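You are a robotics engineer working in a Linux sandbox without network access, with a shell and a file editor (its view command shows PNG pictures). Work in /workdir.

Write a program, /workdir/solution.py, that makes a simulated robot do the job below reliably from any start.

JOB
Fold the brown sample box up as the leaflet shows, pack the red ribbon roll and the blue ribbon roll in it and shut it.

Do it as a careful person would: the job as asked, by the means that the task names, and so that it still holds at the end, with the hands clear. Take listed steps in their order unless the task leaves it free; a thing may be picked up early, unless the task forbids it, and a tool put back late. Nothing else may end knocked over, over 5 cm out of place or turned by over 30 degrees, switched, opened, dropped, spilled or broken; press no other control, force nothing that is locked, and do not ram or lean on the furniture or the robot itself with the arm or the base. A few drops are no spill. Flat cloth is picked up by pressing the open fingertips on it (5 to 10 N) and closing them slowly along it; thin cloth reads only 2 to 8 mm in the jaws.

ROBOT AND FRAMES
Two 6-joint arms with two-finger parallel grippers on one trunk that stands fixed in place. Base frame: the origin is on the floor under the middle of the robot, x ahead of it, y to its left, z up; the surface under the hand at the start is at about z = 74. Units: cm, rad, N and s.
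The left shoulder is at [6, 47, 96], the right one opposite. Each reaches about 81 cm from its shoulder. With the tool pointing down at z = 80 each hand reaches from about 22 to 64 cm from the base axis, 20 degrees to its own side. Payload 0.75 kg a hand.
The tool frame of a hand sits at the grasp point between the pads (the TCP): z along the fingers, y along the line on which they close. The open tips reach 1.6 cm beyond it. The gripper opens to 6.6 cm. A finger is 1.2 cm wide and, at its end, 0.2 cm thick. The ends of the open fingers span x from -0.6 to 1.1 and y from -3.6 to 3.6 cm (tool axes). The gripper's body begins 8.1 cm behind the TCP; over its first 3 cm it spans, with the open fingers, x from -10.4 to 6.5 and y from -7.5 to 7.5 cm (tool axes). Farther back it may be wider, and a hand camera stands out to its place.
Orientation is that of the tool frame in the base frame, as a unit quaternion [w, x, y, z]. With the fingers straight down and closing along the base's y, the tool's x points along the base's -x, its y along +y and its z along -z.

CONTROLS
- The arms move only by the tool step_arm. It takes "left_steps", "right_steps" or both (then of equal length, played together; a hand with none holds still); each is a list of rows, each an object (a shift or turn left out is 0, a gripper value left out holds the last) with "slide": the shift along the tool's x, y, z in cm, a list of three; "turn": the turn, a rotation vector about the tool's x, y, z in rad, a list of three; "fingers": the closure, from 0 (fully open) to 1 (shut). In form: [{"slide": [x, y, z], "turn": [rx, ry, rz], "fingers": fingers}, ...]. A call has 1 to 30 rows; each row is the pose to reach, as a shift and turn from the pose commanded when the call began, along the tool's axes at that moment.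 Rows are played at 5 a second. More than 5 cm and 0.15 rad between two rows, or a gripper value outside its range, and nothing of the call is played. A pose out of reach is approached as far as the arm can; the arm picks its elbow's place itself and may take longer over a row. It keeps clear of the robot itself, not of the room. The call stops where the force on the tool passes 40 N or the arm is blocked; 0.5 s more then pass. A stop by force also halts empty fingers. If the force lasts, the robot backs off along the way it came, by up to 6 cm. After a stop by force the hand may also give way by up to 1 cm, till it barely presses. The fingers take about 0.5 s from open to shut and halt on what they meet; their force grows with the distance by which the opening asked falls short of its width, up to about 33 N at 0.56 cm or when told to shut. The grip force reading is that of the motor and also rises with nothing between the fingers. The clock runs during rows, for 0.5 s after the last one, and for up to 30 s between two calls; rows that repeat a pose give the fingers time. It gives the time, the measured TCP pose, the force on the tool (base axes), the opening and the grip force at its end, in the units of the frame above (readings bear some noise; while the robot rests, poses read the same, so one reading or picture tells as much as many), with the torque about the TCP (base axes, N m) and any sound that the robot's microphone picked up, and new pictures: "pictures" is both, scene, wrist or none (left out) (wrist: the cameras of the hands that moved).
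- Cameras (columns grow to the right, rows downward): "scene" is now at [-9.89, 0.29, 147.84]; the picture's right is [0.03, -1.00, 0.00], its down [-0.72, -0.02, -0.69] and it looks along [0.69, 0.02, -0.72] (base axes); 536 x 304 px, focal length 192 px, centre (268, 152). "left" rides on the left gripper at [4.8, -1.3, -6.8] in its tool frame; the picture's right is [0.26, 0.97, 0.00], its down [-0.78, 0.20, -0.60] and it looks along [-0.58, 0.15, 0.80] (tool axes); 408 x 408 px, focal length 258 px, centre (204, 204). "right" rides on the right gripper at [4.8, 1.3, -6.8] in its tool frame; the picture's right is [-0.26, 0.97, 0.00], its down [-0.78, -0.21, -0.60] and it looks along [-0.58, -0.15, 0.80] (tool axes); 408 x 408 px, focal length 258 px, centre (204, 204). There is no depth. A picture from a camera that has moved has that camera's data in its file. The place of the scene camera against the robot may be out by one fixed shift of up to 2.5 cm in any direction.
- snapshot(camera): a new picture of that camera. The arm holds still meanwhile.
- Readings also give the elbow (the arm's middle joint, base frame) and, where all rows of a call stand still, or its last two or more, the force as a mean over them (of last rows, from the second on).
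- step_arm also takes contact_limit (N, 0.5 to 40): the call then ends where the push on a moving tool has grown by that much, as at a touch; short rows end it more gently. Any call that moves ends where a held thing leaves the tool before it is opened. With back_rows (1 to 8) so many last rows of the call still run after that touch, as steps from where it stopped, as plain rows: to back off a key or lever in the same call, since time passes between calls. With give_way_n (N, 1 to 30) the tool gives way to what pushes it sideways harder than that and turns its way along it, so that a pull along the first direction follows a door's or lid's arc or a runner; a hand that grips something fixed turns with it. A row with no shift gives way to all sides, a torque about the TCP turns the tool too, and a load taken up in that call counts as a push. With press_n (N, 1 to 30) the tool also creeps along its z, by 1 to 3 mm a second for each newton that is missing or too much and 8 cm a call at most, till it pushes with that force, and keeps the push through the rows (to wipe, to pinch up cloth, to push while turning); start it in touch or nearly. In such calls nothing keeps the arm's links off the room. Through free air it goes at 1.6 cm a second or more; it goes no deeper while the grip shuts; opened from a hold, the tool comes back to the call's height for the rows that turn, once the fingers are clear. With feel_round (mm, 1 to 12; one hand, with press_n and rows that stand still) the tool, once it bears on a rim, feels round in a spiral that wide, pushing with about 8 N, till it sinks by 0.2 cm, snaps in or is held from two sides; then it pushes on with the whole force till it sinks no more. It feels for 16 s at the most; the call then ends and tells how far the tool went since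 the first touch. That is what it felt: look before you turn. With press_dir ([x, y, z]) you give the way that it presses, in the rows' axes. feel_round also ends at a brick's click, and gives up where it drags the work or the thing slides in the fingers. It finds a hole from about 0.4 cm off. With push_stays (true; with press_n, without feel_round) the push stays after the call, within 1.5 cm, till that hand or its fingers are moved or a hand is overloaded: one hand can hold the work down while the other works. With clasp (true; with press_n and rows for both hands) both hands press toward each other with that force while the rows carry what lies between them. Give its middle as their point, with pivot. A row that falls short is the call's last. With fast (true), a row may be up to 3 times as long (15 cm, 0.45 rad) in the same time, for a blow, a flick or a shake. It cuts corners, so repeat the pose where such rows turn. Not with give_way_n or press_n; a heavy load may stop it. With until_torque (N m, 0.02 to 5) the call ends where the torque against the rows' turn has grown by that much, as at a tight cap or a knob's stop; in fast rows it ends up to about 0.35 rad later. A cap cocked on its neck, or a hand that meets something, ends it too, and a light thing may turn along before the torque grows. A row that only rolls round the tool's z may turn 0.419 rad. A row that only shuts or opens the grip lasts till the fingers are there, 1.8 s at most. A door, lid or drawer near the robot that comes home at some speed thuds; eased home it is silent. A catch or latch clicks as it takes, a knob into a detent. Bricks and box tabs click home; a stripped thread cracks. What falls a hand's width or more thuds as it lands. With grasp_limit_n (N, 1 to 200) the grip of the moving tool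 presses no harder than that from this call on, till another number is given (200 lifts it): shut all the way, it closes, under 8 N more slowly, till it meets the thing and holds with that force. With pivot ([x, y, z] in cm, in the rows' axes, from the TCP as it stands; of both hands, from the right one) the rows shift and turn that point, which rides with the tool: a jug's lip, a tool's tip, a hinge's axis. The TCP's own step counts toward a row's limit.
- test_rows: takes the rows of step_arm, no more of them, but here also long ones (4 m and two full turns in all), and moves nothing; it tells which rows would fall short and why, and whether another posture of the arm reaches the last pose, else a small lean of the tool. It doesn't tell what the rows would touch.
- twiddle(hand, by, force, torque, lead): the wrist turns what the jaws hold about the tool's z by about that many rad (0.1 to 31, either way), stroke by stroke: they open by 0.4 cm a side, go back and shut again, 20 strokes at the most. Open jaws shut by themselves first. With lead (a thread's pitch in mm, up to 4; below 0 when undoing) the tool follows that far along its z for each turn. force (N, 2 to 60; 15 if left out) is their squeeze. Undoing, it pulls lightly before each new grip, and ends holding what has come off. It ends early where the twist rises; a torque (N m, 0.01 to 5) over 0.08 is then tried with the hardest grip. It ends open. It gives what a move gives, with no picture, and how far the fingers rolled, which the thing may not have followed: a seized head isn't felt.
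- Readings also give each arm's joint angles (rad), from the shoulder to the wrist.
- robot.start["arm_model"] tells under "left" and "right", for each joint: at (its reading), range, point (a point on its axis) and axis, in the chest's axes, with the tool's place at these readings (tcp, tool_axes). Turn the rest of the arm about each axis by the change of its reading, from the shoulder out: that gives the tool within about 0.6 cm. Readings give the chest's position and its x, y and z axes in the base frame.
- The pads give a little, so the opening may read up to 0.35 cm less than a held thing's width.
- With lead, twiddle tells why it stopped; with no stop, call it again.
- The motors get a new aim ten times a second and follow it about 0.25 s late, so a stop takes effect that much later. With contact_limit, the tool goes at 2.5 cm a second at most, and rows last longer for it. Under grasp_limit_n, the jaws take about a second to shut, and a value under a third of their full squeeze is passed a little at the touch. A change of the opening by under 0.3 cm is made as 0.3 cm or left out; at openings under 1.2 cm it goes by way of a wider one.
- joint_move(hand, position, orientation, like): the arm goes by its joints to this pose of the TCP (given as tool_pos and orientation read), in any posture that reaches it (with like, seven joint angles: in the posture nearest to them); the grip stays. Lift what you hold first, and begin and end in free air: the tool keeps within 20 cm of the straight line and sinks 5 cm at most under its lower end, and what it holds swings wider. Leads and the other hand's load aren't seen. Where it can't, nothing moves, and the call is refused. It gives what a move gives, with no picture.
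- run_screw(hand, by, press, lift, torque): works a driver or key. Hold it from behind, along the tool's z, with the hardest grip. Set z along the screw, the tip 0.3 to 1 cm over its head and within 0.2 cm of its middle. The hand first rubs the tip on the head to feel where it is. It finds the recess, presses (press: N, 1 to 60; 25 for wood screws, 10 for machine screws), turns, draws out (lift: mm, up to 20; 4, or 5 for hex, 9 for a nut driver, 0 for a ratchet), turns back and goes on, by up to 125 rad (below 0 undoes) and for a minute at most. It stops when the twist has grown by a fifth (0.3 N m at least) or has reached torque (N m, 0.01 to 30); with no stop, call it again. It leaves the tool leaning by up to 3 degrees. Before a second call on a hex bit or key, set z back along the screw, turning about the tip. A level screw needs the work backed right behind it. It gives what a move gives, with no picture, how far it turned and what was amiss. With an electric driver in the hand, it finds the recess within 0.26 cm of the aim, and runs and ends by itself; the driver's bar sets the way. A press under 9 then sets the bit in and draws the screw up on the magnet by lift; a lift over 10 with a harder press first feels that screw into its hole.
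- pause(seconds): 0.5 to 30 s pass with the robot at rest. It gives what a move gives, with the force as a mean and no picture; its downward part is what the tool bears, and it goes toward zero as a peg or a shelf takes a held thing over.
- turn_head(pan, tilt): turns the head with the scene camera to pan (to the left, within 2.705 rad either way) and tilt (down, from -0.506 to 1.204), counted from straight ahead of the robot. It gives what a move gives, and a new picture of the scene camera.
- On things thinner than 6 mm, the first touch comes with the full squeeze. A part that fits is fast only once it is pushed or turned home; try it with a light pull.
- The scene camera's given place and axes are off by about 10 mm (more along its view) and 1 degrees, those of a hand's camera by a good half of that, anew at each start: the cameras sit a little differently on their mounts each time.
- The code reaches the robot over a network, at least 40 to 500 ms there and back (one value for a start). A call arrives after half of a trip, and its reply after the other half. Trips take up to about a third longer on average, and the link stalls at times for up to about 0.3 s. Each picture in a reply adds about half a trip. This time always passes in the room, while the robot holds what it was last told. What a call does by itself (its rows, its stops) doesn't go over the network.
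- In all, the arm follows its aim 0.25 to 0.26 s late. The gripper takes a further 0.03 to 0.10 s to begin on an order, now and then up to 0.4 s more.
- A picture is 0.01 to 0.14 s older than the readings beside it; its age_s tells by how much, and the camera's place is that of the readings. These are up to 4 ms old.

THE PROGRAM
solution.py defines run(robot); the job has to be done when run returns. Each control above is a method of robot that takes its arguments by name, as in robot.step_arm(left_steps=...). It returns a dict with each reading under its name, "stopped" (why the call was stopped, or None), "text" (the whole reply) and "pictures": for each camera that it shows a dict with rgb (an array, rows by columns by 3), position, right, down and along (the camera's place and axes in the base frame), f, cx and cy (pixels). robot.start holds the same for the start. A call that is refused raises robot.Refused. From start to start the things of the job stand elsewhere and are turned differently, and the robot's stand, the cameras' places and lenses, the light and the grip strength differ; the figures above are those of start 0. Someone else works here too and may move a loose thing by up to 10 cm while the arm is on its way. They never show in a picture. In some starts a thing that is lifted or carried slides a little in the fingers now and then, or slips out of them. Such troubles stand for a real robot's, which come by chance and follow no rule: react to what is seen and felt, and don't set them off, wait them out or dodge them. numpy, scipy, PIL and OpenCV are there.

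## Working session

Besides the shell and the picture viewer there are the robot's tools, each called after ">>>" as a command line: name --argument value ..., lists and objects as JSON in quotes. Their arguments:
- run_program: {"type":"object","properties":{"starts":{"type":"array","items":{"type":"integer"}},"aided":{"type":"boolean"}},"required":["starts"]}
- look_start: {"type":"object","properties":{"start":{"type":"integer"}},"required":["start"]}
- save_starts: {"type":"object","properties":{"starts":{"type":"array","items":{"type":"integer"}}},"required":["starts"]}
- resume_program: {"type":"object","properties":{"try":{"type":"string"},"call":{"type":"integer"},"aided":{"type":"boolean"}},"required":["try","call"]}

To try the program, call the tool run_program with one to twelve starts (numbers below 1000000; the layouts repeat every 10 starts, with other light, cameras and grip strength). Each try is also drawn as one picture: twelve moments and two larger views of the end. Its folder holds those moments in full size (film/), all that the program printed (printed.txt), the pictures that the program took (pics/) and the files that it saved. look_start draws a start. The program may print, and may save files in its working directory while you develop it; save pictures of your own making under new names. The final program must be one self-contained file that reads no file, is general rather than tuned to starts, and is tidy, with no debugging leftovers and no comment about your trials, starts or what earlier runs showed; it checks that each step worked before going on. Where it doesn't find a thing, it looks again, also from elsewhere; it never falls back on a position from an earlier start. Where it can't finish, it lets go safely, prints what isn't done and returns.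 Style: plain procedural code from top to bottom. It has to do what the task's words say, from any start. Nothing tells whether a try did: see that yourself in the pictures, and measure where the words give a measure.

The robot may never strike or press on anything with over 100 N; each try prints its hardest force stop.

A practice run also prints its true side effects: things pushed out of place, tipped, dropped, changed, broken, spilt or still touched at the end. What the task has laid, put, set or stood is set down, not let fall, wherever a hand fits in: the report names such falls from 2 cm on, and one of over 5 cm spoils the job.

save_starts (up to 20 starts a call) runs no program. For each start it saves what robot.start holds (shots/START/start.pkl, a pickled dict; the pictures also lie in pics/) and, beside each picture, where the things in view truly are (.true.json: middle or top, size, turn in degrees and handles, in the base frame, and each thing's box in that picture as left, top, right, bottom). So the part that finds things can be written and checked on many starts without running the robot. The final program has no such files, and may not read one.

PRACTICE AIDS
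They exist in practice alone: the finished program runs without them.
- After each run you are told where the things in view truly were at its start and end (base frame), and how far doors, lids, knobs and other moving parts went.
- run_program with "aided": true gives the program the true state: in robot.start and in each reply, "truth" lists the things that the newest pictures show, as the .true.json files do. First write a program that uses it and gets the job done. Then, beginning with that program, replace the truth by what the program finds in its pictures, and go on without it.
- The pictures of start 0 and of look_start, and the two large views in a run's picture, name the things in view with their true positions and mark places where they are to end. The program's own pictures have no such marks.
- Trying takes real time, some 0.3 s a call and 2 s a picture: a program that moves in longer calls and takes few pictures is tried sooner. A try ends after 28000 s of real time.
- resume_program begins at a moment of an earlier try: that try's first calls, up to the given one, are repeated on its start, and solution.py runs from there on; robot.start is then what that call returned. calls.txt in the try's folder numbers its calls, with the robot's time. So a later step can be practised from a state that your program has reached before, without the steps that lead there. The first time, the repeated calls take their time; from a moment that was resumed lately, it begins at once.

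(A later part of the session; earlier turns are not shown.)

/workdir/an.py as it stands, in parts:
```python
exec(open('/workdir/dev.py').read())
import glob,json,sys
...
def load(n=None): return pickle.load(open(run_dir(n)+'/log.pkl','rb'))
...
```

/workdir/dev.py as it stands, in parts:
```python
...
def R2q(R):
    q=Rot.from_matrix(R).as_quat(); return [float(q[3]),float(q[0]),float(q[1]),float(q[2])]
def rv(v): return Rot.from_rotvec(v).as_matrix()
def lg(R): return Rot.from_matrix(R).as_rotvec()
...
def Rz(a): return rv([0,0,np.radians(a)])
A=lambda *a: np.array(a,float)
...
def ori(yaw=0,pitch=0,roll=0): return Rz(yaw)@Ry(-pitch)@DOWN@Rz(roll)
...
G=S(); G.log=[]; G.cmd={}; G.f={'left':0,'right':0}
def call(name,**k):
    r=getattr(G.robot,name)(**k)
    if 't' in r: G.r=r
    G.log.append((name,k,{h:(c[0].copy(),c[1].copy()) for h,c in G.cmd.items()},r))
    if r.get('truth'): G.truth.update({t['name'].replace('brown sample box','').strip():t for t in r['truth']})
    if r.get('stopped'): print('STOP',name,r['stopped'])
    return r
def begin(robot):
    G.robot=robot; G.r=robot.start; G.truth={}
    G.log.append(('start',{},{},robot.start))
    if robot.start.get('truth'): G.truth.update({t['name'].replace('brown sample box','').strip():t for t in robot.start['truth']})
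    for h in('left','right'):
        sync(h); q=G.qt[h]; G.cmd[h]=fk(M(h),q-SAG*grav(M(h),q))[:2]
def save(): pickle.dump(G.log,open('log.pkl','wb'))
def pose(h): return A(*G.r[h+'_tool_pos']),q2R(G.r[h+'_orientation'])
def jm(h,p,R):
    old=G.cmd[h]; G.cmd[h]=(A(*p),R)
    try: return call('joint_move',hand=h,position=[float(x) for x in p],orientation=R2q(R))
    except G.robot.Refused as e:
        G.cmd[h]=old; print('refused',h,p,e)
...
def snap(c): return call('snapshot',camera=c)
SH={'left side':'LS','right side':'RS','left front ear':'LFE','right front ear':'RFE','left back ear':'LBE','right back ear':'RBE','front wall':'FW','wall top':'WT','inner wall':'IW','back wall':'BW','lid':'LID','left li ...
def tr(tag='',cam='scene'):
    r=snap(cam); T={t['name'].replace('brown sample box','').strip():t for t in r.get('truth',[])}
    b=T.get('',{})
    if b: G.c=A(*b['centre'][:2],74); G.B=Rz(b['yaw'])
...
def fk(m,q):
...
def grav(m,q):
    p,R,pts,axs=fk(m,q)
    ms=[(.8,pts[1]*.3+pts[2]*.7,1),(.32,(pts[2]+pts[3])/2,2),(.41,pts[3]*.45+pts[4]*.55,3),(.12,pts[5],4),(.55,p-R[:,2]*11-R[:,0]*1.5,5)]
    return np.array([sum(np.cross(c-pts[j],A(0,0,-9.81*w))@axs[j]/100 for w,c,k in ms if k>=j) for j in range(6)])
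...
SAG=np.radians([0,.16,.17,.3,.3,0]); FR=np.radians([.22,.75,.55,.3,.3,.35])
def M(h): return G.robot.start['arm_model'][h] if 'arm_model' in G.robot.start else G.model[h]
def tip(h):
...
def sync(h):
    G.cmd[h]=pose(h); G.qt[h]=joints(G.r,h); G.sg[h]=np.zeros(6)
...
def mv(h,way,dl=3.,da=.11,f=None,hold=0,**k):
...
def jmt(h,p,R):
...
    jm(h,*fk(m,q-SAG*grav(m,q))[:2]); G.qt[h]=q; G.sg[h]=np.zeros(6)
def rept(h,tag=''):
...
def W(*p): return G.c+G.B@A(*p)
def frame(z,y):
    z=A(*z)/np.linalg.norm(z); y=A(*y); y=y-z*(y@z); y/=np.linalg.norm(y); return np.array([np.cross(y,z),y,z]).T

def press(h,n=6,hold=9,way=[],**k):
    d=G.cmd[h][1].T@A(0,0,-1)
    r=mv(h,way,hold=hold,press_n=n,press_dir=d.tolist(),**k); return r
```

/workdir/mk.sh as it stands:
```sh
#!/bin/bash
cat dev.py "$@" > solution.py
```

>>> run_program --starts '[1]' --aided true

```text
start 1: the program ran to its end; ended at 57 s after 33 calls; force stops 0; side effects: none; picture: runs/012_start1/film.png
truly, at the start (base frame, cm): brown sample box middle [45.9, 3.9, 74.1], turned -178.0 degrees; ribbon roll middle [35.3, 30.0, 74.9], turned -91.0 degrees; brown sample box inside top [45.9, 3.8, 74.3], turned -178.0 degrees; ribbon roll middle [47.2, 32.2, 74.9], turned -73.0 degrees; brown sample box right front ear middle [35.4, 14.3, 74.1], turned to -0.0 degrees (shut 90.0, open 0.0); brown sample box inner wall middle [45.3, 20.1, 74.1], turned to 0.0 degrees (shut 90.0, open 0.0); brown sample box wall top middle [45.4, 17.3, 74.1], turned to -0.0 degrees (shut 90.0, open 0.0); brown sample box front wall middle [45.5, 14.6, 74.1], turned to -0.0 degrees (shut 90.0, open 0.0); brown sample box lid flap middle [47.2, -26.4, 74.1], turned to 0.0 degrees (shut 90.0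, open 0.0); brown sample box right side middle [35.8, 3.5, 74.1], turned to -0.0 degrees (shut 90.0, open 0.0); brown sample box left front ear middle [55.6, 15.1, 74.1], turned to -0.0 degrees (shut 90.0, open 0.0); loom cam middle [45.8, -99.5, 74.6], turned 25.0 degrees
truly, at the end (base frame, cm): brown sample box middle [46.6, 2.4, 74.1], turned -177.0 degrees; ribbon roll middle [35.3, 30.0, 74.9], turned -91.0 degrees; brown sample box inside top [46.6, 2.2, 74.3], turned -177.0 degrees; ribbon roll middle [47.2, 32.2, 74.9], turned -73.0 degrees; brown sample box right side middle [36.6, 1.8, 74.7], turned to 11.8 degrees (shut 90.0, open 0.0); brown sample box right front ear middle [36.0, 12.6, 74.7], turned to 0.1 degrees (shut 90.0, open 0.0); brown sample box front wall middle [46.1, 13.0, 74.2], turned to 0.1 degrees (shut 90.0, open 0.0); brown sample box right back ear middle [37.2, -8.7, 74.7], turned to 0.1 degrees (shut 90.0, open 0.0); brown sample box wall top middle [45.9, 15.8, 74.2], turned to 0.0 degrees (shut 90.0, open 0.0); brown sample box back wall middle [47.2, -8.3, 74.1], turned to 0.0 degrees (shut 90.0, open 0.0); brown sample box inner wall middle [45.8, 18.5, 74.2], turned to 0.0 degrees (shut 90.0, open 0.0); brown sample box left side middle [56.7, 2.9, 74.2], turned to 0.1 degrees (shut 90.0, open 0.0); brown sample box left front ear middle [56.1, 13.6, 74.2], turned to 0.2 degrees (shut 90.0, open 0.0); brown sample box right lid wing middle [38.7, -19.1, 74.2], turned to 0.1 degrees (shut 90.0, open 0.0); brown sample box left back ear middle [57.3, -7.7, 74.2], turned to 0.5 degrees (shut 90.0, open 0.0); brown sample box lid middle [47.7, -18.3, 74.1], turned to -0.0 degrees (shut 90.0, open 0.0)
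truly, parts that move: brown sample box right front ear turns from 90 (shut) to 0 (open) degrees: -0 at the start, -0 to 0.1 on the way, 0.1 at the end; brown sample box inner wall turns from 90 (shut) to 0 (open) degrees: 0 at the start, 0 to 0 on the way, 0 at the end; brown sample box wall top turns from 90 (shut) to 0 (open) degrees: -0 at the start, -0 to -0 on the way, 0 at the end; brown sample box front wall turns from 90 (shut) to 0 (open) degrees: -0 at the start, -0 to 0.2 on the way, 0.1 at the end; brown sample box lid flap turns from 90 (shut) to 0 (open) degrees: 0 at the start, 0 to 0 on the way, 0 at the end; brown sample box right side turns from 90 (shut) to 0 (open) degrees: -0 at the start, -0 to 33.9 on the way, 11.8 at the end; brown sample box left front ear turns from 90 (shut) to 0 (open) degrees: -0 at the start, -0 to 0.2 on the way, 0.2 at the end; brown sample box right back ear turns from 90 (shut) to 0 (open) degrees: 0 at the start, 0 to 0.1 on the way, 0.1 at the end
hover l tip [ 9.71 -1.91  0.6 ] err [ 0.01  0.09 -0.1 ] F [-1.2  0.1  2.6] gap 6.6 q5 0.546
pressed l tip [ 9.73 -1.86  0.27] err [ 0.03  0.14 -0.43] F [ 3.9 -8.1 16.8] gap 6.6 q5 0.534
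 box [46.0, 3.9, 74.1] -178.0 0  | LW FL
pinched l tip [ 9.76 -1.83  0.26] err [-0.04  0.18 -0.44] F [ 3.  -6.1 15.5] gap 6.15 q5 0.536
6.5
(15, 8, [5.8], np.float64(-1.2)) l tip [ 9.66 -1.65  0.53] err [0. 0. 0.] F [ 6.1 -8.1 15. ] gap 6.12 q5 0.62
(15, 8, [12.2], np.float64(-6.3)) l tip [ 9.56 -1.58  0.85] err [0. 0. 0.] F [ 2.4 -5.3 14.9] gap 6.08 q5 0.731
(15, 8, [0.2], np.float64(-11.0)) l tip [ 9.02 -1.62  0.86] err [0. 0. 0.] F [-3.7  1.1 12.7] gap 3.7 q5 0.834
released box [46.3, 3.3, 74.2] -177.0 0  | LW FL
hover l tip [10.67 -2.    0.33] err [ 0.97  0.   -0.37] F [-0.1 -0.6  5.6] gap 6.6 q5 0.569
pressed l tip [10.45 -1.65  0.22] err [ 0.75  0.35 -0.48] F [  9.  -15.1  27.3] gap 6.6 q5 0.546
 box [46.6, 2.9, 74.1] -177.0 0  | LW FL
pinched l tip [10.27 -1.78  0.3 ] err [ 0.29  0.63 -0.4 ] F [ 4.7 -8.4 22.5] gap 5.22 q5 0.539
12.1
(25, 14, [5.1], np.float64(-1.0)) l tip [10.23 -1.67  0.44] err [0. 0. 0.] F [  7.  -12.6  26.4] gap 5.2 q5 0.63
(25, 14, [10.7], np.float64(-6.1)) l tip [10.14 -1.6   0.74] err [0. 0. 0.] F [  7.5 -13.8  29.2] gap 5.17 q5 0.737
(25, 14, [15.9], np.float64(-10.8)) l tip [10.08 -1.59  0.96] err [0. 0. 0.] F [  7.  -10.6  26.7] gap 5.15 q5 0.836
(25, 14, [24.8], np.float64(-21.4)) l tip [10.17 -1.5   1.34] err [0. 0. 0.] F [  6.6 -10.2  25.5] gap 4.7 q5 1.061
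(25, 14, [33.9], np.float64(-31.2)) l tip [ 9.95 -1.57  1.6 ] err [0. 0. 0.] F [  5.8 -11.8  30.5] gap 4.7 q5 1.267
released box [46.6, 2.4, 74.1] -177.0 0 RS=12 | LW FL
```

```bash
cd /workdir
python3 - <<'E'
s=open('/workdir/dev.py').read()
s=s.replace("def M(h): return G.robot.start['arm_model'][h] if 'arm_model' in G.robot.start else G.model[h]","import pickle as _p\nMODEL=%r\ndef M(h): return MODEL[h]"%__import__('pickle').load(open('/workdir/shots/1/start.pkl','rb'))['arm_model'])
s=s.replace("def jm(h,p,R):","def jm(h,p,R,**k):").replace("orientation=R2q(R))\n    except","orientation=R2q(R),**k)\n    except")
s=s.replace("jm(h,*fk(m,q-SAG*grav(m,q))[:2]);","jm(h,*fk(m,q-SAG*grav(m,q))[:2],like=[float(v) for v in np.insert(q,2,0)]);")
s=s.replace("def tr(tag='',cam='scene'):\n    r=snap(cam); T={t['name'].replace('brown sample box','').strip():t for t in r.get('truth',[])}","def tr(tag='',*cams):\n    T={t['name'].replace('brown sample box','').strip():t for cam in cams or ['scene'] for t in snap(cam).get('truth',[])}")
s+='''
def up(h,dz=5,f=None):
    "leave contact straight upward, then fix the commanded pose"
    if f is not None: G.f[h]=f
    R=pose(h)[1]; n=int(np.ceil(dz/2))
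    call('step_arm',**{h+'_steps':[{'slide':(R.T@A(0,0,dz*k/n)).tolist(),'fingers':G.f[h]} for k in range(1,n+1)]})
    jmt(h,*tip(h))
def roll(h,ax,deg,side,pn,step=2.,**k):
    R=pose(h)[1]; gap=G.r[h+'_finger_gap']; n=max(2,int(np.ceil(abs(deg)/step))); w=R.T@ax*np.radians(deg)
    call('step_arm',**{h+'_steps':[{'turn':(w*i/n).tolist()} for i in range(1,n+1)]},pivot=[.39,side*(gap/2+.1),1.6],press_n=pn,press_dir=(R.T@A(0,0,-1)).tolist(),**k); sync(h)
def squeeze(h,f,pn,side,n=6,**k):
    R=pose(h)[1]; f0=1-G.r[h+'_finger_gap']/6.6; G.f[h]=f
    call('step_arm',**{h+'_steps':[{'fingers':float(f)}]*n},press_n=pn,press_dir=(R.T@A(0,0,-1)).tolist(),**k); sync(h)
def drag(h,pb,c,yaw,R):
    jmt(h,W(*pb,6),R); mv(h,[(W(*pb,1),R)],f=0,dl=1.5); press(h,8,hold=6); sync(h)
    p0=W(*pb,0); B=Rz(yaw); p1=A(*c,74)+B@A(*pb,0); Rm=pose(h)[1]; w=lg(B@G.B.T); n=int(max(np.linalg.norm(p1-p0)/.6,abs(w[2])/.03))+1
    call('step_arm',**{h+'_steps':[{'slide':(Rm.T@(p1-p0)*i/n).tolist(),'turn':(Rm.T@w*i/n).tolist()} for i in range(1,n+1)]},pivot=TIP.tolist(),press_n=8,press_dir=(Rm.T@A(0,0,-1)).tolist())
    up(h)
def flap(h,hp,o,width,beta,over,name,log=True):
    o=G.B@A(*o,0); hp=W(*hp,0); ax=np.cross(o,A(0,0,1)); sh=A(6,47 if h=='left' else -47,0)
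    al=ax*np.sign(ax@(hp-sh)); z=A(0,0,-1)*np.cos(np.radians(beta))+al*np.sin(np.radians(beta))
    R0=frame(z,o)
    if R0[:,0]@al>0: R0=frame(z,-o)
    side=-np.sign(R0[:,1]@o); R=rv(-ax*np.radians(3))@R0
    gap=min(6.6,width+1.7); mid=hp+o*(width+.7-gap/2)
    jmt(h,mid+A(0,0,7),R); mv(h,[(mid+A(0,0,.8),R)],f=1-gap/6.6,dl=1.5)
    def st(t):
        if log: tr((t,G.r[h+'_finger_gap'],round(np.degrees(np.arcsin(-side*tip(h)[1][2,1]))),G.r[h+'_joint angles'][5],G.r[h+'_force']),h)
    press(h,24,hold=12); sync(h)
    squeeze(h,1,24,side,8,grasp_limit_n=14); st('pinch')
    roll(h,ax,48,side,24); st('roll1')
    squeeze(h,1-gap/6.6,15,side,4); roll(h,ax,-43,side,15,step=4); st('back')
    squeeze(h,1,24,side,8,grasp_limit_n=14); st('pinch2')
    roll(h,ax,38,side,24,step=3); st('roll2')
    squeeze(h,1-gap/6.6,15,side,4); roll(h,ax,-40,side,15,step=4); st('back2')
    squeeze(h,1,20,side,8,grasp_limit_n=25); st('close')
    roll(h,ax,over,side,15,step=3); st('over')
    squeeze(h,.6,8,side,3); roll(h,ax,-over,side,8,step=4); up(h,7); st('free')
'''
open('/workdir/dev.py','w').write(s)
E
cat > e4.py <<'E'
def run(robot):
    begin(robot)
    try:
        G.B=Rz(-178);G.c=A(45.9,3.9,74)
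        drag('right',(0,6),(38,-5),180,ori(60,15)); tr('dragged')
        flap('right',(-7.6,2),(-1,0),5,10,28,'LS')
        tr('end')
    finally: save()
E
./mk.sh e4.py
```

```text
(no output)
```

>>> run_program --starts '[1]' --aided true

```text
start 1: the program ran to its end; ended at 70 s after 34 calls; force stops 0; side effects: none; picture: runs/013_start1/film.png
truly, at the start (base frame, cm): brown sample box middle [45.9, 3.9, 74.1], turned -178.0 degrees; ribbon roll middle [35.3, 30.0, 74.9], turned -91.0 degrees; brown sample box inside top [45.9, 3.8, 74.3], turned -178.0 degrees; ribbon roll middle [47.2, 32.2, 74.9], turned -73.0 degrees; brown sample box right front ear middle [35.4, 14.3, 74.1], turned to -0.0 degrees (shut 90.0, open 0.0); brown sample box inner wall middle [45.3, 20.1, 74.1], turned to 0.0 degrees (shut 90.0, open 0.0); brown sample box wall top middle [45.4, 17.3, 74.1], turned to -0.0 degrees (shut 90.0, open 0.0); brown sample box front wall middle [45.5, 14.6, 74.1], turned to -0.0 degrees (shut 90.0, open 0.0); brown sample box lid flap middle [47.2, -26.4, 74.1], turned to 0.0 degrees (shut 90.0, open 0.0); brown sample box right side middle [35.8, 3.5, 74.1], turned to -0.0 degrees (shut 90.0, open 0.0); brown sample box left front ear middle [55.6, 15.1, 74.1], turned to -0.0 degrees (shut 90.0, open 0.0); loom cam middle [45.8, -99.5, 74.6], turned 25.0 degrees
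truly, at the end (base frame, cm): brown sample box middle [44.5, -3.3, 74.1], turned -176.0 degrees; ribbon roll middle [35.3, 30.0, 74.9], turned -91.0 degrees; brown sample box inside top [44.5, -3.5, 74.3], turned -176.0 degrees; ribbon roll middle [47.2, 32.2, 74.9], turned -73.0 degrees; brown sample box left side middle [54.6, -2.5, 74.2], turned to 0.6 degrees (shut 90.0, open 0.0); brown sample box left back ear middle [55.4, -13.0, 74.2], turned to 0.7 degrees (shut 90.0, open 0.0); brown sample box back wall middle [45.4, -13.9, 74.2], turned to 0.0 degrees (shut 90.0, open 0.0); brown sample box left front ear middle [53.8, 8.2, 74.2], turned to 0.5 degrees (shut 90.0, open 0.0); brown sample box front wall middle [43.7, 7.3, 74.2], turned to 0.1 degrees (shut 90.0, open 0.0); brown sample box wall top middle [43.5, 10.1, 74.2], turned to -0.1 degrees (shut 90.0, open 0.0); brown sample box right side middle [34.4, -4.1, 74.2], turned to 0.5 degrees (shut 90.0, open 0.0); brown sample box left lid wing middle [55.2, -23.6, 74.2], turned to 0.1 degrees (shut 90.0, open 0.0); brown sample box inner wall middle [43.3, 12.8, 74.2], turned to -0.1 degrees (shut 90.0, open 0.0); brown sample box right back ear middle [35.3, -14.6, 74.2], turned to 0.3 degrees (shut 90.0, open 0.0); brown sample box lid middle [46.2, -24.0, 74.2], turned to -0.0 degrees (shut 90.0, open 0.0); box leaflet middle [75.4, 0.4, 87.3], turned -85.0 degrees
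truly, parts that move: brown sample box right front ear turns from 90 (shut) to 0 (open) degrees: -0 at the start, -0 to 0.6 on the way, 0.4 at the end; brown sample box inner wall turns from 90 (shut) to 0 (open) degrees: 0 at the start, -0.1 to 0 on the way, -0.1 at the end; brown sample box wall top turns from 90 (shut) to 0 (open) degrees: -0 at the start, -0.1 to -0 on the way, -0.1 at the end; brown sample box front wall turns from 90 (shut) to 0 (open) degrees: -0 at the start, -0 to 1 on the way, 0.1 at the end; brown sample box lid flap turns from 90 (shut) to 0 (open) degrees: 0 at the start, 0 to 0 on the way, 0 at the end; brown sample box right side turns from 90 (shut) to 0 (open) degrees: -0 at the start, -0 to 0.6 on the way, 0.5 at the end; brown sample box left front ear turns from 90 (shut) to 0 (open) degrees: -0 at the start, -0 to 0.5 on the way, 0.5 at the end; brown sample box back wall turns from 90 (shut) to 0 (open) degrees: -0 at the start, -0 to 0.2 on the way, 0 at the end
dragged box [38.9, -3.7, 74.1] -176.0 0  | LBE IW
('pinch', 6.05, -2, 1.269, [-9.6, -8.9, 22.0]) box [39.5, -3.2, 74.1] -176.0 0 LS=1 | LBE RW FL
('roll1', 0.0, 47, 0.368, [-4.6, -2.9, 22.8]) box [43.6, -1.0, 74.1] -175.0 0 FW=1 | LBE FL
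('back', 6.45, 9, 1.084, [-6.4, -3.3, 22.4]) box [42.8, -1.6, 74.1] -175.0 0 FW=1 | LBE RW FL
('pinch2', 0.0, 7, 1.14, [-4.8, -0.9, 28.1]) box [44.5, -1.3, 74.1] -175.0 0 FW=1 | LBE RW FL
('roll2', 0.0, 44, 0.344, [-5.6, -3.2, 25.7]) box [45.4, -0.9, 74.1] -174.0 0  | LBE RW FL
('back2', 6.42, 14, 1.014, [-6.4, -4.8, 24.3]) box [44.5, -1.5, 74.1] -175.0 0 RFE=1 FW=1 | LBE RW FL
('close', 0.0, 11, 1.075, [2.2, 5.5, 20.7]) box [45.8, -1.4, 74.1] -175.0 0  | LBE RW FL
('over', 0.0, 38, 0.4, [-1.3, 2.8, 16.3]) box [45.9, -1.4, 74.1] -175.0 0  | LBE RW FL
('free', 2.6, 7, 1.279, [-2.0, -1.4, -1.3]) box [44.5, -3.3, 74.1] -176.0 0 LS=1 | LBE RW FL
end box [44.5, -3.3, 74.1] -176.0 0 LS=1 LBE=1 | RFE RW FL
```

```bash
cd /workdir; ls; cat dev.py
```

```text
an.py
ba.py
cal.py
dev.py
e1.py
e2.py
e3.py
e4.py
fing.py
mk.sh
mont.py
pics
runs
shots
solution.py
start0
top.py
tpl.pkl
tru.py
v
import numpy as np, pickle, cv2
from scipy.spatial.transform import Rotation as Rot
np.set_printoptions(precision=2,suppress=True,linewidth=160)
def q2R(q): return Rot.from_quat([q[1],q[2],q[3],q[0]]).as_matrix()
def R2q(R):
    q=Rot.from_matrix(R).as_quat(); return [float(q[3]),float(q[0]),float(q[1]),float(q[2])]
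def rv(v): return Rot.from_rotvec(v).as_matrix()
def lg(R): return Rot.from_matrix(R).as_rotvec()
def Rx(a): return rv([np.radians(a),0,0])
def Ry(a): return rv([0,np.radians(a),0])
def Rz(a): return rv([0,0,np.radians(a)])
A=lambda *a: np.array(a,float)
DOWN=np.diag([-1.,1,-1])
def ori(yaw=0,pitch=0,roll=0): return Rz(yaw)@Ry(-pitch)@DOWN@Rz(roll)
class S: pass
G=S(); G.log=[]; G.cmd={}; G.f={'left':0,'right':0}
def call(name,**k):
    r=getattr(G.robot,name)(**k)
    if 't' in r: G.r=r
    G.log.append((name,k,{h:(c[0].copy(),c[1].copy()) for h,c in G.cmd.items()},r))
    if r.get('truth'): G.truth.update({t['name'].replace('brown sample box','').strip():t for t in r['truth']})
    if r.get('stopped'): print('STOP',name,r['stopped'])
    return r
def begin(robot):
    G.robot=robot; G.r=robot.start; G.truth={}
    G.log.append(('start',{},{},robot.start))
    if robot.start.get('truth'): G.truth.update({t['name'].replace('brown sample box','').strip():t for t in robot.start['truth']})
    for h in('left','right'):
        sync(h); q=G.qt[h]; G.cmd[h]=fk(M(h),q-SAG*grav(M(h),q))[:2]
def save(): pickle.dump(G.log,open('log.pkl','wb'))
def pose(h): return A(*G.r[h+'_tool_pos']),q2R(G.r[h+'_orientation'])
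def jm(h,p,R,**k):
    old=G.cmd[h]; G.cmd[h]=(A(*p),R)
    try: return call('joint_move',hand=h,position=[float(x) for x in p],orientation=R2q(R),**k)
    except G.robot.Refused as e:
        G.cmd[h]=old; print('refused',h,p,e)
def interp(p0,R0,way,dl,da):
    out=[]
    for p,R in way:
        p=A(*p); w=lg(R0.T@R); n=max(1,int(np.ceil(max(np.linalg.norm(p-p0)/dl,np.linalg.norm(w)/da))))
        out+=[(p0+(p-p0)*i/n,R0@rv(w*i/n)) for i in range(1,n+1)]
        p0,R0=p,R
    return out
def go(h,way,dl=3.,da=.12,f=None,hold=0,**k):
    rows=interp(*G.cmd[h],way,dl,da); rows+=[rows[-1]]*hold
    if f is not None: G.f[h]=f
    for i in range(0,len(rows),30):
        p0,R0=G.cmd[h]; ch=rows[i:i+30]
        st=[{'slide':(R0.T@(p-p0)).tolist(),'turn':lg(R0.T@R).tolist(),'fingers':G.f[h]} for p,R in ch]
        G.cmd[h]=ch[-1]
        r=call('step_arm',**{h+'_steps':st},**k)
        if r['stopped']: break
    return r
def rep(h,tag=''):
    p,R=pose(h); c,Rc=G.cmd[h]
    print(tag,h[0],'p',p,'p-c',p-c,'rot',np.degrees(lg(R@Rc.T)).round(1),'F',A(*G.r[h+'_force']).round(1),'gap',G.r[h+'_finger_gap'])
def snap(c): return call('snapshot',camera=c)
SH={'left side':'LS','right side':'RS','left front ear':'LFE','right front ear':'RFE','left back ear':'LBE','right back ear':'RBE','front wall':'FW','wall top':'WT','inner wall':'IW','back wall':'BW','lid':'LID','left lid wing':'LW','right lid wing':'RW','lid flap':'FL'}
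def tr(tag='',*cams):
    T={t['name'].replace('brown sample box','').strip():t for cam in cams or ['scene'] for t in snap(cam).get('truth',[])}
    b=T.get('',{})
    if b: G.c=A(*b['centre'][:2],74); G.B=Rz(b['yaw'])
    print(tag,'box',b.get('centre'),b.get('yaw'),b.get('tilt'),' '.join(f"{SH[n]}={T[n]['now']:.0f}" for n in SH if n in T and abs(T[n]['now'])>.5),'|',*[SH[n] for n in SH if n not in T])
JI=[0,1,3,4,5,6]
def fk(m,q):
    "tool pose, joint points and axes (base frame) at the six readings q"
    R=np.eye(3);t=np.zeros(3);pts=[];axs=[]
    for j,a in zip(JI,q):
        ax=A(*m['axis'][j]); ax/=np.linalg.norm(ax); pt=A(*m['point'][j])
        pts.append(R@pt+t+A(0,0,96)); axs.append(R@ax)
        Rj=rv(ax*(a-m['at'][j])); t=t+R@(pt-Rj@pt); R=R@Rj
    U,_,V=np.linalg.svd(np.array(m['tool_axes']).T)
    return R@A(*m['tcp'])+t+A(0,0,96),R@U@V,np.array(pts),np.array(axs)
def jac(m,q):
    p,R,pts,axs=fk(m,q); return np.vstack([np.cross(axs,p-pts).T,axs.T])
def joints(r,h): return np.array(r[h+'_joint angles'])[JI]
def ik(m,q,p,R,it=30):
    for _ in range(it):
        p1,R1,pts,axs=fk(m,q); e=np.r_[p-p1,20*lg(R@R1.T)]
        if np.abs(e).max()<1e-3: break
        J=np.vstack([np.cross(axs,p1-pts).T,20*axs.T]); d=np.linalg.solve(J.T@J+.05*np.eye(6),J.T@e); q=q+d*min(1,.4/np.abs(d).max())
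    return q,np.linalg.norm(e)
def grav(m,q):
    p,R,pts,axs=fk(m,q)
    ms=[(.8,pts[1]*.3+pts[2]*.7,1),(.32,(pts[2]+pts[3])/2,2),(.41,pts[3]*.45+pts[4]*.55,3),(.12,pts[5],4),(.55,p-R[:,2]*11-R[:,0]*1.5,5)]
    return np.array([sum(np.cross(c-pts[j],A(0,0,-9.81*w))@axs[j]/100 for w,c,k in ms if k>=j) for j in range(6)])
G.off={'left':np.radians([0.09,0.5,-1.1,-0.65,2.07,0.04]),'right':np.radians([1.,-0.64,0.74,-1.52,-1.13,0.02])}
TIP=A(.39,0,1.6);G.qc={};G.qt={};G.sg={}
SAG=np.radians([0,.16,.17,.3,.3,0]); FR=np.radians([.22,.75,.55,.3,.3,.35])
import pickle as _p
MODEL={'left': {'at': [0.52255, -0.24312, 0.0, 1.9628, 0.00017, 1.4392, 0.51924], 'range': [[-3.05433, 3.05433], [-1.81514, 1.22173], [0.0, 0.0], [0.03491, 3.10669], [-3.05433, 3.05433], [-1.8326, 2.19911], [-3.05433, 3.05433]], 'point': [[6.0, 47.0, -4.8], [6.0, 47.0, 0.0], [6.0, 47.0, 0.0], [4.75, 47.72, 30.55], [21.89, 37.85, 27.59], [30.46, 32.91, 26.1], [30.3, 33.0, 15.63]], 'axis': [[0.0, 0.0, -1.0], [0.4992, 0.8665, 0.0], [0.0, 0.0, 0.0], [0.4992, 0.8665, 0.0], [-0.8569, 0.4936, 0.1483], [0.4991, 0.8665, -0.0002], [0.015, -0.0084, 0.9999]], 'slides': [False, False, False, False, False, False, False], 'tcp': [30.17, 33.08, 6.13], 'tool_axes': [[-0.9999, 0.0025, 0.0142], [0.0026, 1.0, 0.0084], [-0.0142, 0.0084, -0.9999]]}, 'right': {'at': [-0.36739, 0.10577, 0.0, 1.87797, -0.00052, 1.18525, -0.36477], 'range': [[-3.05433, 3.05433], [-1.81514, 1.22173], [0.0, 0.0], [0.03491, 3.10669], [-3.05433, 3.05433], [-1.8326, 2.19911], [-3.05433, 3.05433]], 'point': [[6.0, -47.0, -4.81], [6.0, -47.0, 0.0], [6.0, -47.0, 0.0], [14.48, -50.26, 29.2], [31.58, -56.84, 21.18], [40.13, -60.13, 17.16], [39.86, -60.04, 6.69]], 'axis': [[0.0, 0.0, 1.0], [0.3591, 0.9333, 0.0], [0.0, 0.0, 0.0], [0.3591, 0.9333, 0.0], [0.8548, -0.329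, -0.4013], [0.3589, 0.9334, -0.0005], [-0.0258, 0.0094, -0.9996]], 'slides': [False, False, False, False, False, False, False], 'tcp': [39.62, -59.95, -2.8], 'tool_axes': [[-0.9997, 0.0031, 0.025], [0.0033, 1.0, 0.0093], [-0.025, 0.0094, -0.9996]]}}
def M(h): return MODEL[h]
def tip(h):
    p,R,_,_=fk(M(h),joints(G.r,h)+G.off[h]); return p+R@TIP,R
def sync(h):
    G.cmd[h]=pose(h); G.qt[h]=joints(G.r,h); G.sg[h]=np.zeros(6)
def here(h):
    p,R,_,_=fk(M(h),G.qt[h]+G.off[h]); return p+R@TIP,R
def plan(h,way,dl,da):
    m=M(h); q=G.qt[h]; out=[]; sg=G.sg[h]
    for p,R in interp(*here(h),way,dl,da):
        q1,e=ik(m,q+G.off[h],p-R@TIP,R); q1=q1-G.off[h]
        if e>.05: print('UNREACH',h,p,round(e,2))
        sg=np.clip(sg+(q1-q)/.002,-1,1); q=q1
        out.append((fk(m,q-SAG*grav(m,q)+FR*sg)[:2],q,sg))
    return out
def mv(h,way,dl=3.,da=.11,f=None,hold=0,**k):
    rows=plan(h,way,dl,da) if way else [(G.cmd[h],G.qt[h],G.sg[h])]
    rows+=[rows[-1]]*hold
    fs=np.full(len(rows),G.f[h],float) if f is None else (np.linspace(f[0],f[1],len(rows)) if isinstance(f,tuple) else np.full(len(rows),f,float))
    G.f[h]=float(fs[-1])
    for i in range(0,len(rows),30):
        p0,R0=G.cmd[h]; ch=rows[i:i+30]
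        st=[{'slide':(R0.T@(p-p0)).tolist(),'turn':lg(R0.T@R).tolist(),'fingers':float(ff)} for ((p,R),_,_),ff in zip(ch,fs[i:])]
        G.cmd[h],G.qt[h],G.sg[h]=ch[-1]
        r=call('step_arm',**{h+'_steps':st},**k)
        if r['stopped']: sync(h); break
    return r
def jmt(h,p,R):
    m=M(h); q,e=ik(m,joints(G.r,h),A(*p)-R@TIP,R,100); q=q-G.off[h]
    jm(h,*fk(m,q-SAG*grav(m,q))[:2],like=[float(v) for v in np.insert(q,2,0)]); G.qt[h]=q; G.sg[h]=np.zeros(6)
def rept(h,tag=''):
    p,R=tip(h); c,Rc=here(h)
    print(tag,h[0],'tip',G.B.T@(p-G.c),'err',G.B.T@(p-c),'F',(G.B.T@A(*G.r[h+'_force'])).round(1),'gap',G.r[h+'_finger_gap'],'q5',G.r[h+'_joint angles'][5])
def W(*p): return G.c+G.B@A(*p)
def frame(z,y):
    z=A(*z)/np.linalg.norm(z); y=A(*y); y=y-z*(y@z); y/=np.linalg.norm(y); return np.array([np.cross(y,z),y,z]).T

def press(h,n=6,hold=9,way=[],**k):
    d=G.cmd[h][1].T@A(0,0,-1)
    r=mv(h,way,hold=hold,press_n=n,press_dir=d.tolist(),**k); return r

def up(h,dz=5,f=None):
    "leave contact straight upward, then fix the commanded pose"
    if f is not None: G.f[h]=f
    R=pose(h)[1]; n=int(np.ceil(dz/2))
    call('step_arm',**{h+'_steps':[{'slide':(R.T@A(0,0,dz*k/n)).tolist(),'fingers':G.f[h]} for k in range(1,n+1)]})
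    jmt(h,*tip(h))
def roll(h,ax,deg,side,pn,step=2.,**k):
    R=pose(h)[1]; gap=G.r[h+'_finger_gap']; n=max(2,int(np.ceil(abs(deg)/step))); w=R.T@ax*np.radians(deg)
    call('step_arm',**{h+'_steps':[{'turn':(w*i/n).tolist()} for i in range(1,n+1)]},pivot=[.39,side*(gap/2+.1),1.6],press_n=pn,press_dir=(R.T@A(0,0,-1)).tolist(),**k); sync(h)
def squeeze(h,f,pn,side,n=6,**k):
    R=pose(h)[1]; f0=1-G.r[h+'_finger_gap']/6.6; G.f[h]=f
    call('step_arm',**{h+'_steps':[{'fingers':float(f)}]*n},press_n=pn,press_dir=(R.T@A(0,0,-1)).tolist(),**k); sync(h)
def drag(h,pb,c,yaw,R):
    jmt(h,W(*pb,6),R); mv(h,[(W(*pb,1),R)],f=0,dl=1.5); press(h,8,hold=6); sync(h)
    p0=W(*pb,0); B=Rz(yaw); p1=A(*c,74)+B@A(*pb,0); Rm=pose(h)[1]; w=lg(B@G.B.T); n=int(max(np.linalg.norm(p1-p0)/.6,abs(w[2])/.03))+1
    call('step_arm',**{h+'_steps':[{'slide':(Rm.T@(p1-p0)*i/n).tolist(),'turn':(Rm.T@w*i/n).tolist()} for i in range(1,n+1)]},pivot=TIP.tolist(),press_n=8,press_dir=(Rm.T@A(0,0,-1)).tolist())
    up(h)
def flap(h,hp,o,width,beta,over,name,log=True):
    o=G.B@A(*o,0); hp=W(*hp,0); ax=np.cross(o,A(0,0,1)); sh=A(6,47 if h=='left' else -47,0)
    al=ax*np.sign(ax@(hp-sh)); z=A(0,0,-1)*np.cos(np.radians(beta))+al*np.sin(np.radians(beta))
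    R0=frame(z,o)
    if R0[:,0]@al>0: R0=frame(z,-o)
    side=-np.sign(R0[:,1]@o); R=rv(-ax*np.radians(3))@R0
    gap=min(6.6,width+1.7); mid=hp+o*(width+.7-gap/2)
    jmt(h,mid+A(0,0,7),R); mv(h,[(mid+A(0,0,.8),R)],f=1-gap/6.6,dl=1.5)
    def st(t):
        if log: tr((t,G.r[h+'_finger_gap'],round(np.degrees(np.arcsin(-side*tip(h)[1][2,1]))),G.r[h+'_joint angles'][5],G.r[h+'_force']),h)
    press(h,24,hold=12); sync(h)
    squeeze(h,1,24,side,8,grasp_limit_n=14); st('pinch')
    roll(h,ax,48,side,24); st('roll1')
    squeeze(h,1-gap/6.6,15,side,4); roll(h,ax,-43,side,15,step=4); st('back')
    squeeze(h,1,24,side,8,grasp_limit_n=14); st('pinch2')
    roll(h,ax,38,side,24,step=3); st('roll2')
    squeeze(h,1-gap/6.6,15,side,4); roll(h,ax,-40,side,15,step=4); st('back2')
    squeeze(h,1,20,side,8,grasp_limit_n=25); st('close')
    roll(h,ax,over,side,15,step=3); st('over')
    squeeze(h,.6,8,side,3); roll(h,ax,-over,side,8,step=4); up(h,7); st('free')
```

```bash
cd /workdir; cat e4.py; cat an.py; cat mont.py; cat mk.sh; ls start0/pics; ls -d */ | head -40
```

```text
def run(robot):
    begin(robot)
    try:
        G.B=Rz(-178);G.c=A(45.9,3.9,74)
        drag('right',(0,6),(38,-5),180,ori(60,15)); tr('dragged')
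        flap('right',(-7.6,2),(-1,0),5,10,28,'LS')
        tr('end')
    finally: save()
exec(open('/workdir/dev.py').read())
import glob,json,sys
from mont import mont
def run_dir(n=None):
    ds=sorted(glob.glob('/workdir/runs/*'))
    return ds[-1] if n is None else [d for d in ds if d.split('/')[-1].startswith('%03d'%n)][0]
def load(n=None): return pickle.load(open(run_dir(n)+'/log.pkl','rb'))
def pics(L):
    out=[];last=None
    for i,(n,k,c,r) in enumerate(L):
        if 't' in r: last=r
        for cam,p in r.get('pictures',{}).items(): out.append((i,cam,p,last,r.get('truth')))
    return out
def camRT(p): return np.array([p['right'],p['down'],p['along']]).T,np.array(p['position'])
def proj(p,X,R=None,T=None):
    if R is None: R,T=camRT(p)
    c=(X-T)@R
    return np.stack([p['cx']+p['f']*c[...,0]/c[...,2],p['cy']+p['f']*c[...,1]/c[...,2]],-1)
def rect(p,c,yaw,R=None,T=None,s=15,xr=(-15,15),yr=(-21,35),z=74.28):
    y,x=np.meshgrid(np.arange(yr[0],yr[1],1/s),np.arange(xr[0],xr[1],1/s))
    X=np.stack([x,y,0*x],-1)@Rz(yaw).T+A(c[0],c[1],z)
    uv=proj(p,X,R,T).astype(np.float32)
    return cv2.remap(p['rgb'][...,::-1],uv[...,0]-.5,uv[...,1]-.5,cv2.INTER_CUBIC)
import sys, cv2, numpy as np
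def mont(files,out,cols=2,scale=1.0,crop=None):
    ims=[]
    for f in files:
        im=cv2.imread(f) if isinstance(f,str) else f
        if crop: im=im[crop[1]:crop[3],crop[0]:crop[2]]
        im=cv2.resize(im,None,fx=scale,fy=scale,interpolation=cv2.INTER_CUBIC if scale>1 else cv2.INTER_AREA)
        if isinstance(f,str): cv2.putText(im,'/'.join(f.split('/')[-3:]).replace('pics/','')[-34:],(3,12),0,0.4,(0,255,255),1)
        ims.append(im)
    h=max(i.shape[0] for i in ims); w=max(i.shape[1] for i in ims)
    rows=(len(ims)+cols-1)//cols
    M=np.zeros((rows*h,cols*w,3),np.uint8)
    for k,i in enumerate(ims):
        M[k//cols*h:k//cols*h+i.shape[0],k%cols*w:k%cols*w+i.shape[1]]=i
    cv2.imwrite(out,M)
if __name__=='__main__':
    mont(sys.argv[4:],sys.argv[1],int(sys.argv[2]),float(sys.argv[3]))
#!/bin/bash
cat dev.py "$@" > solution.py
000_left.json
000_left.png
000_right.json
000_right.png
000_scene.json
000_scene.png
pics/
runs/
shots/
start0/
v/
```

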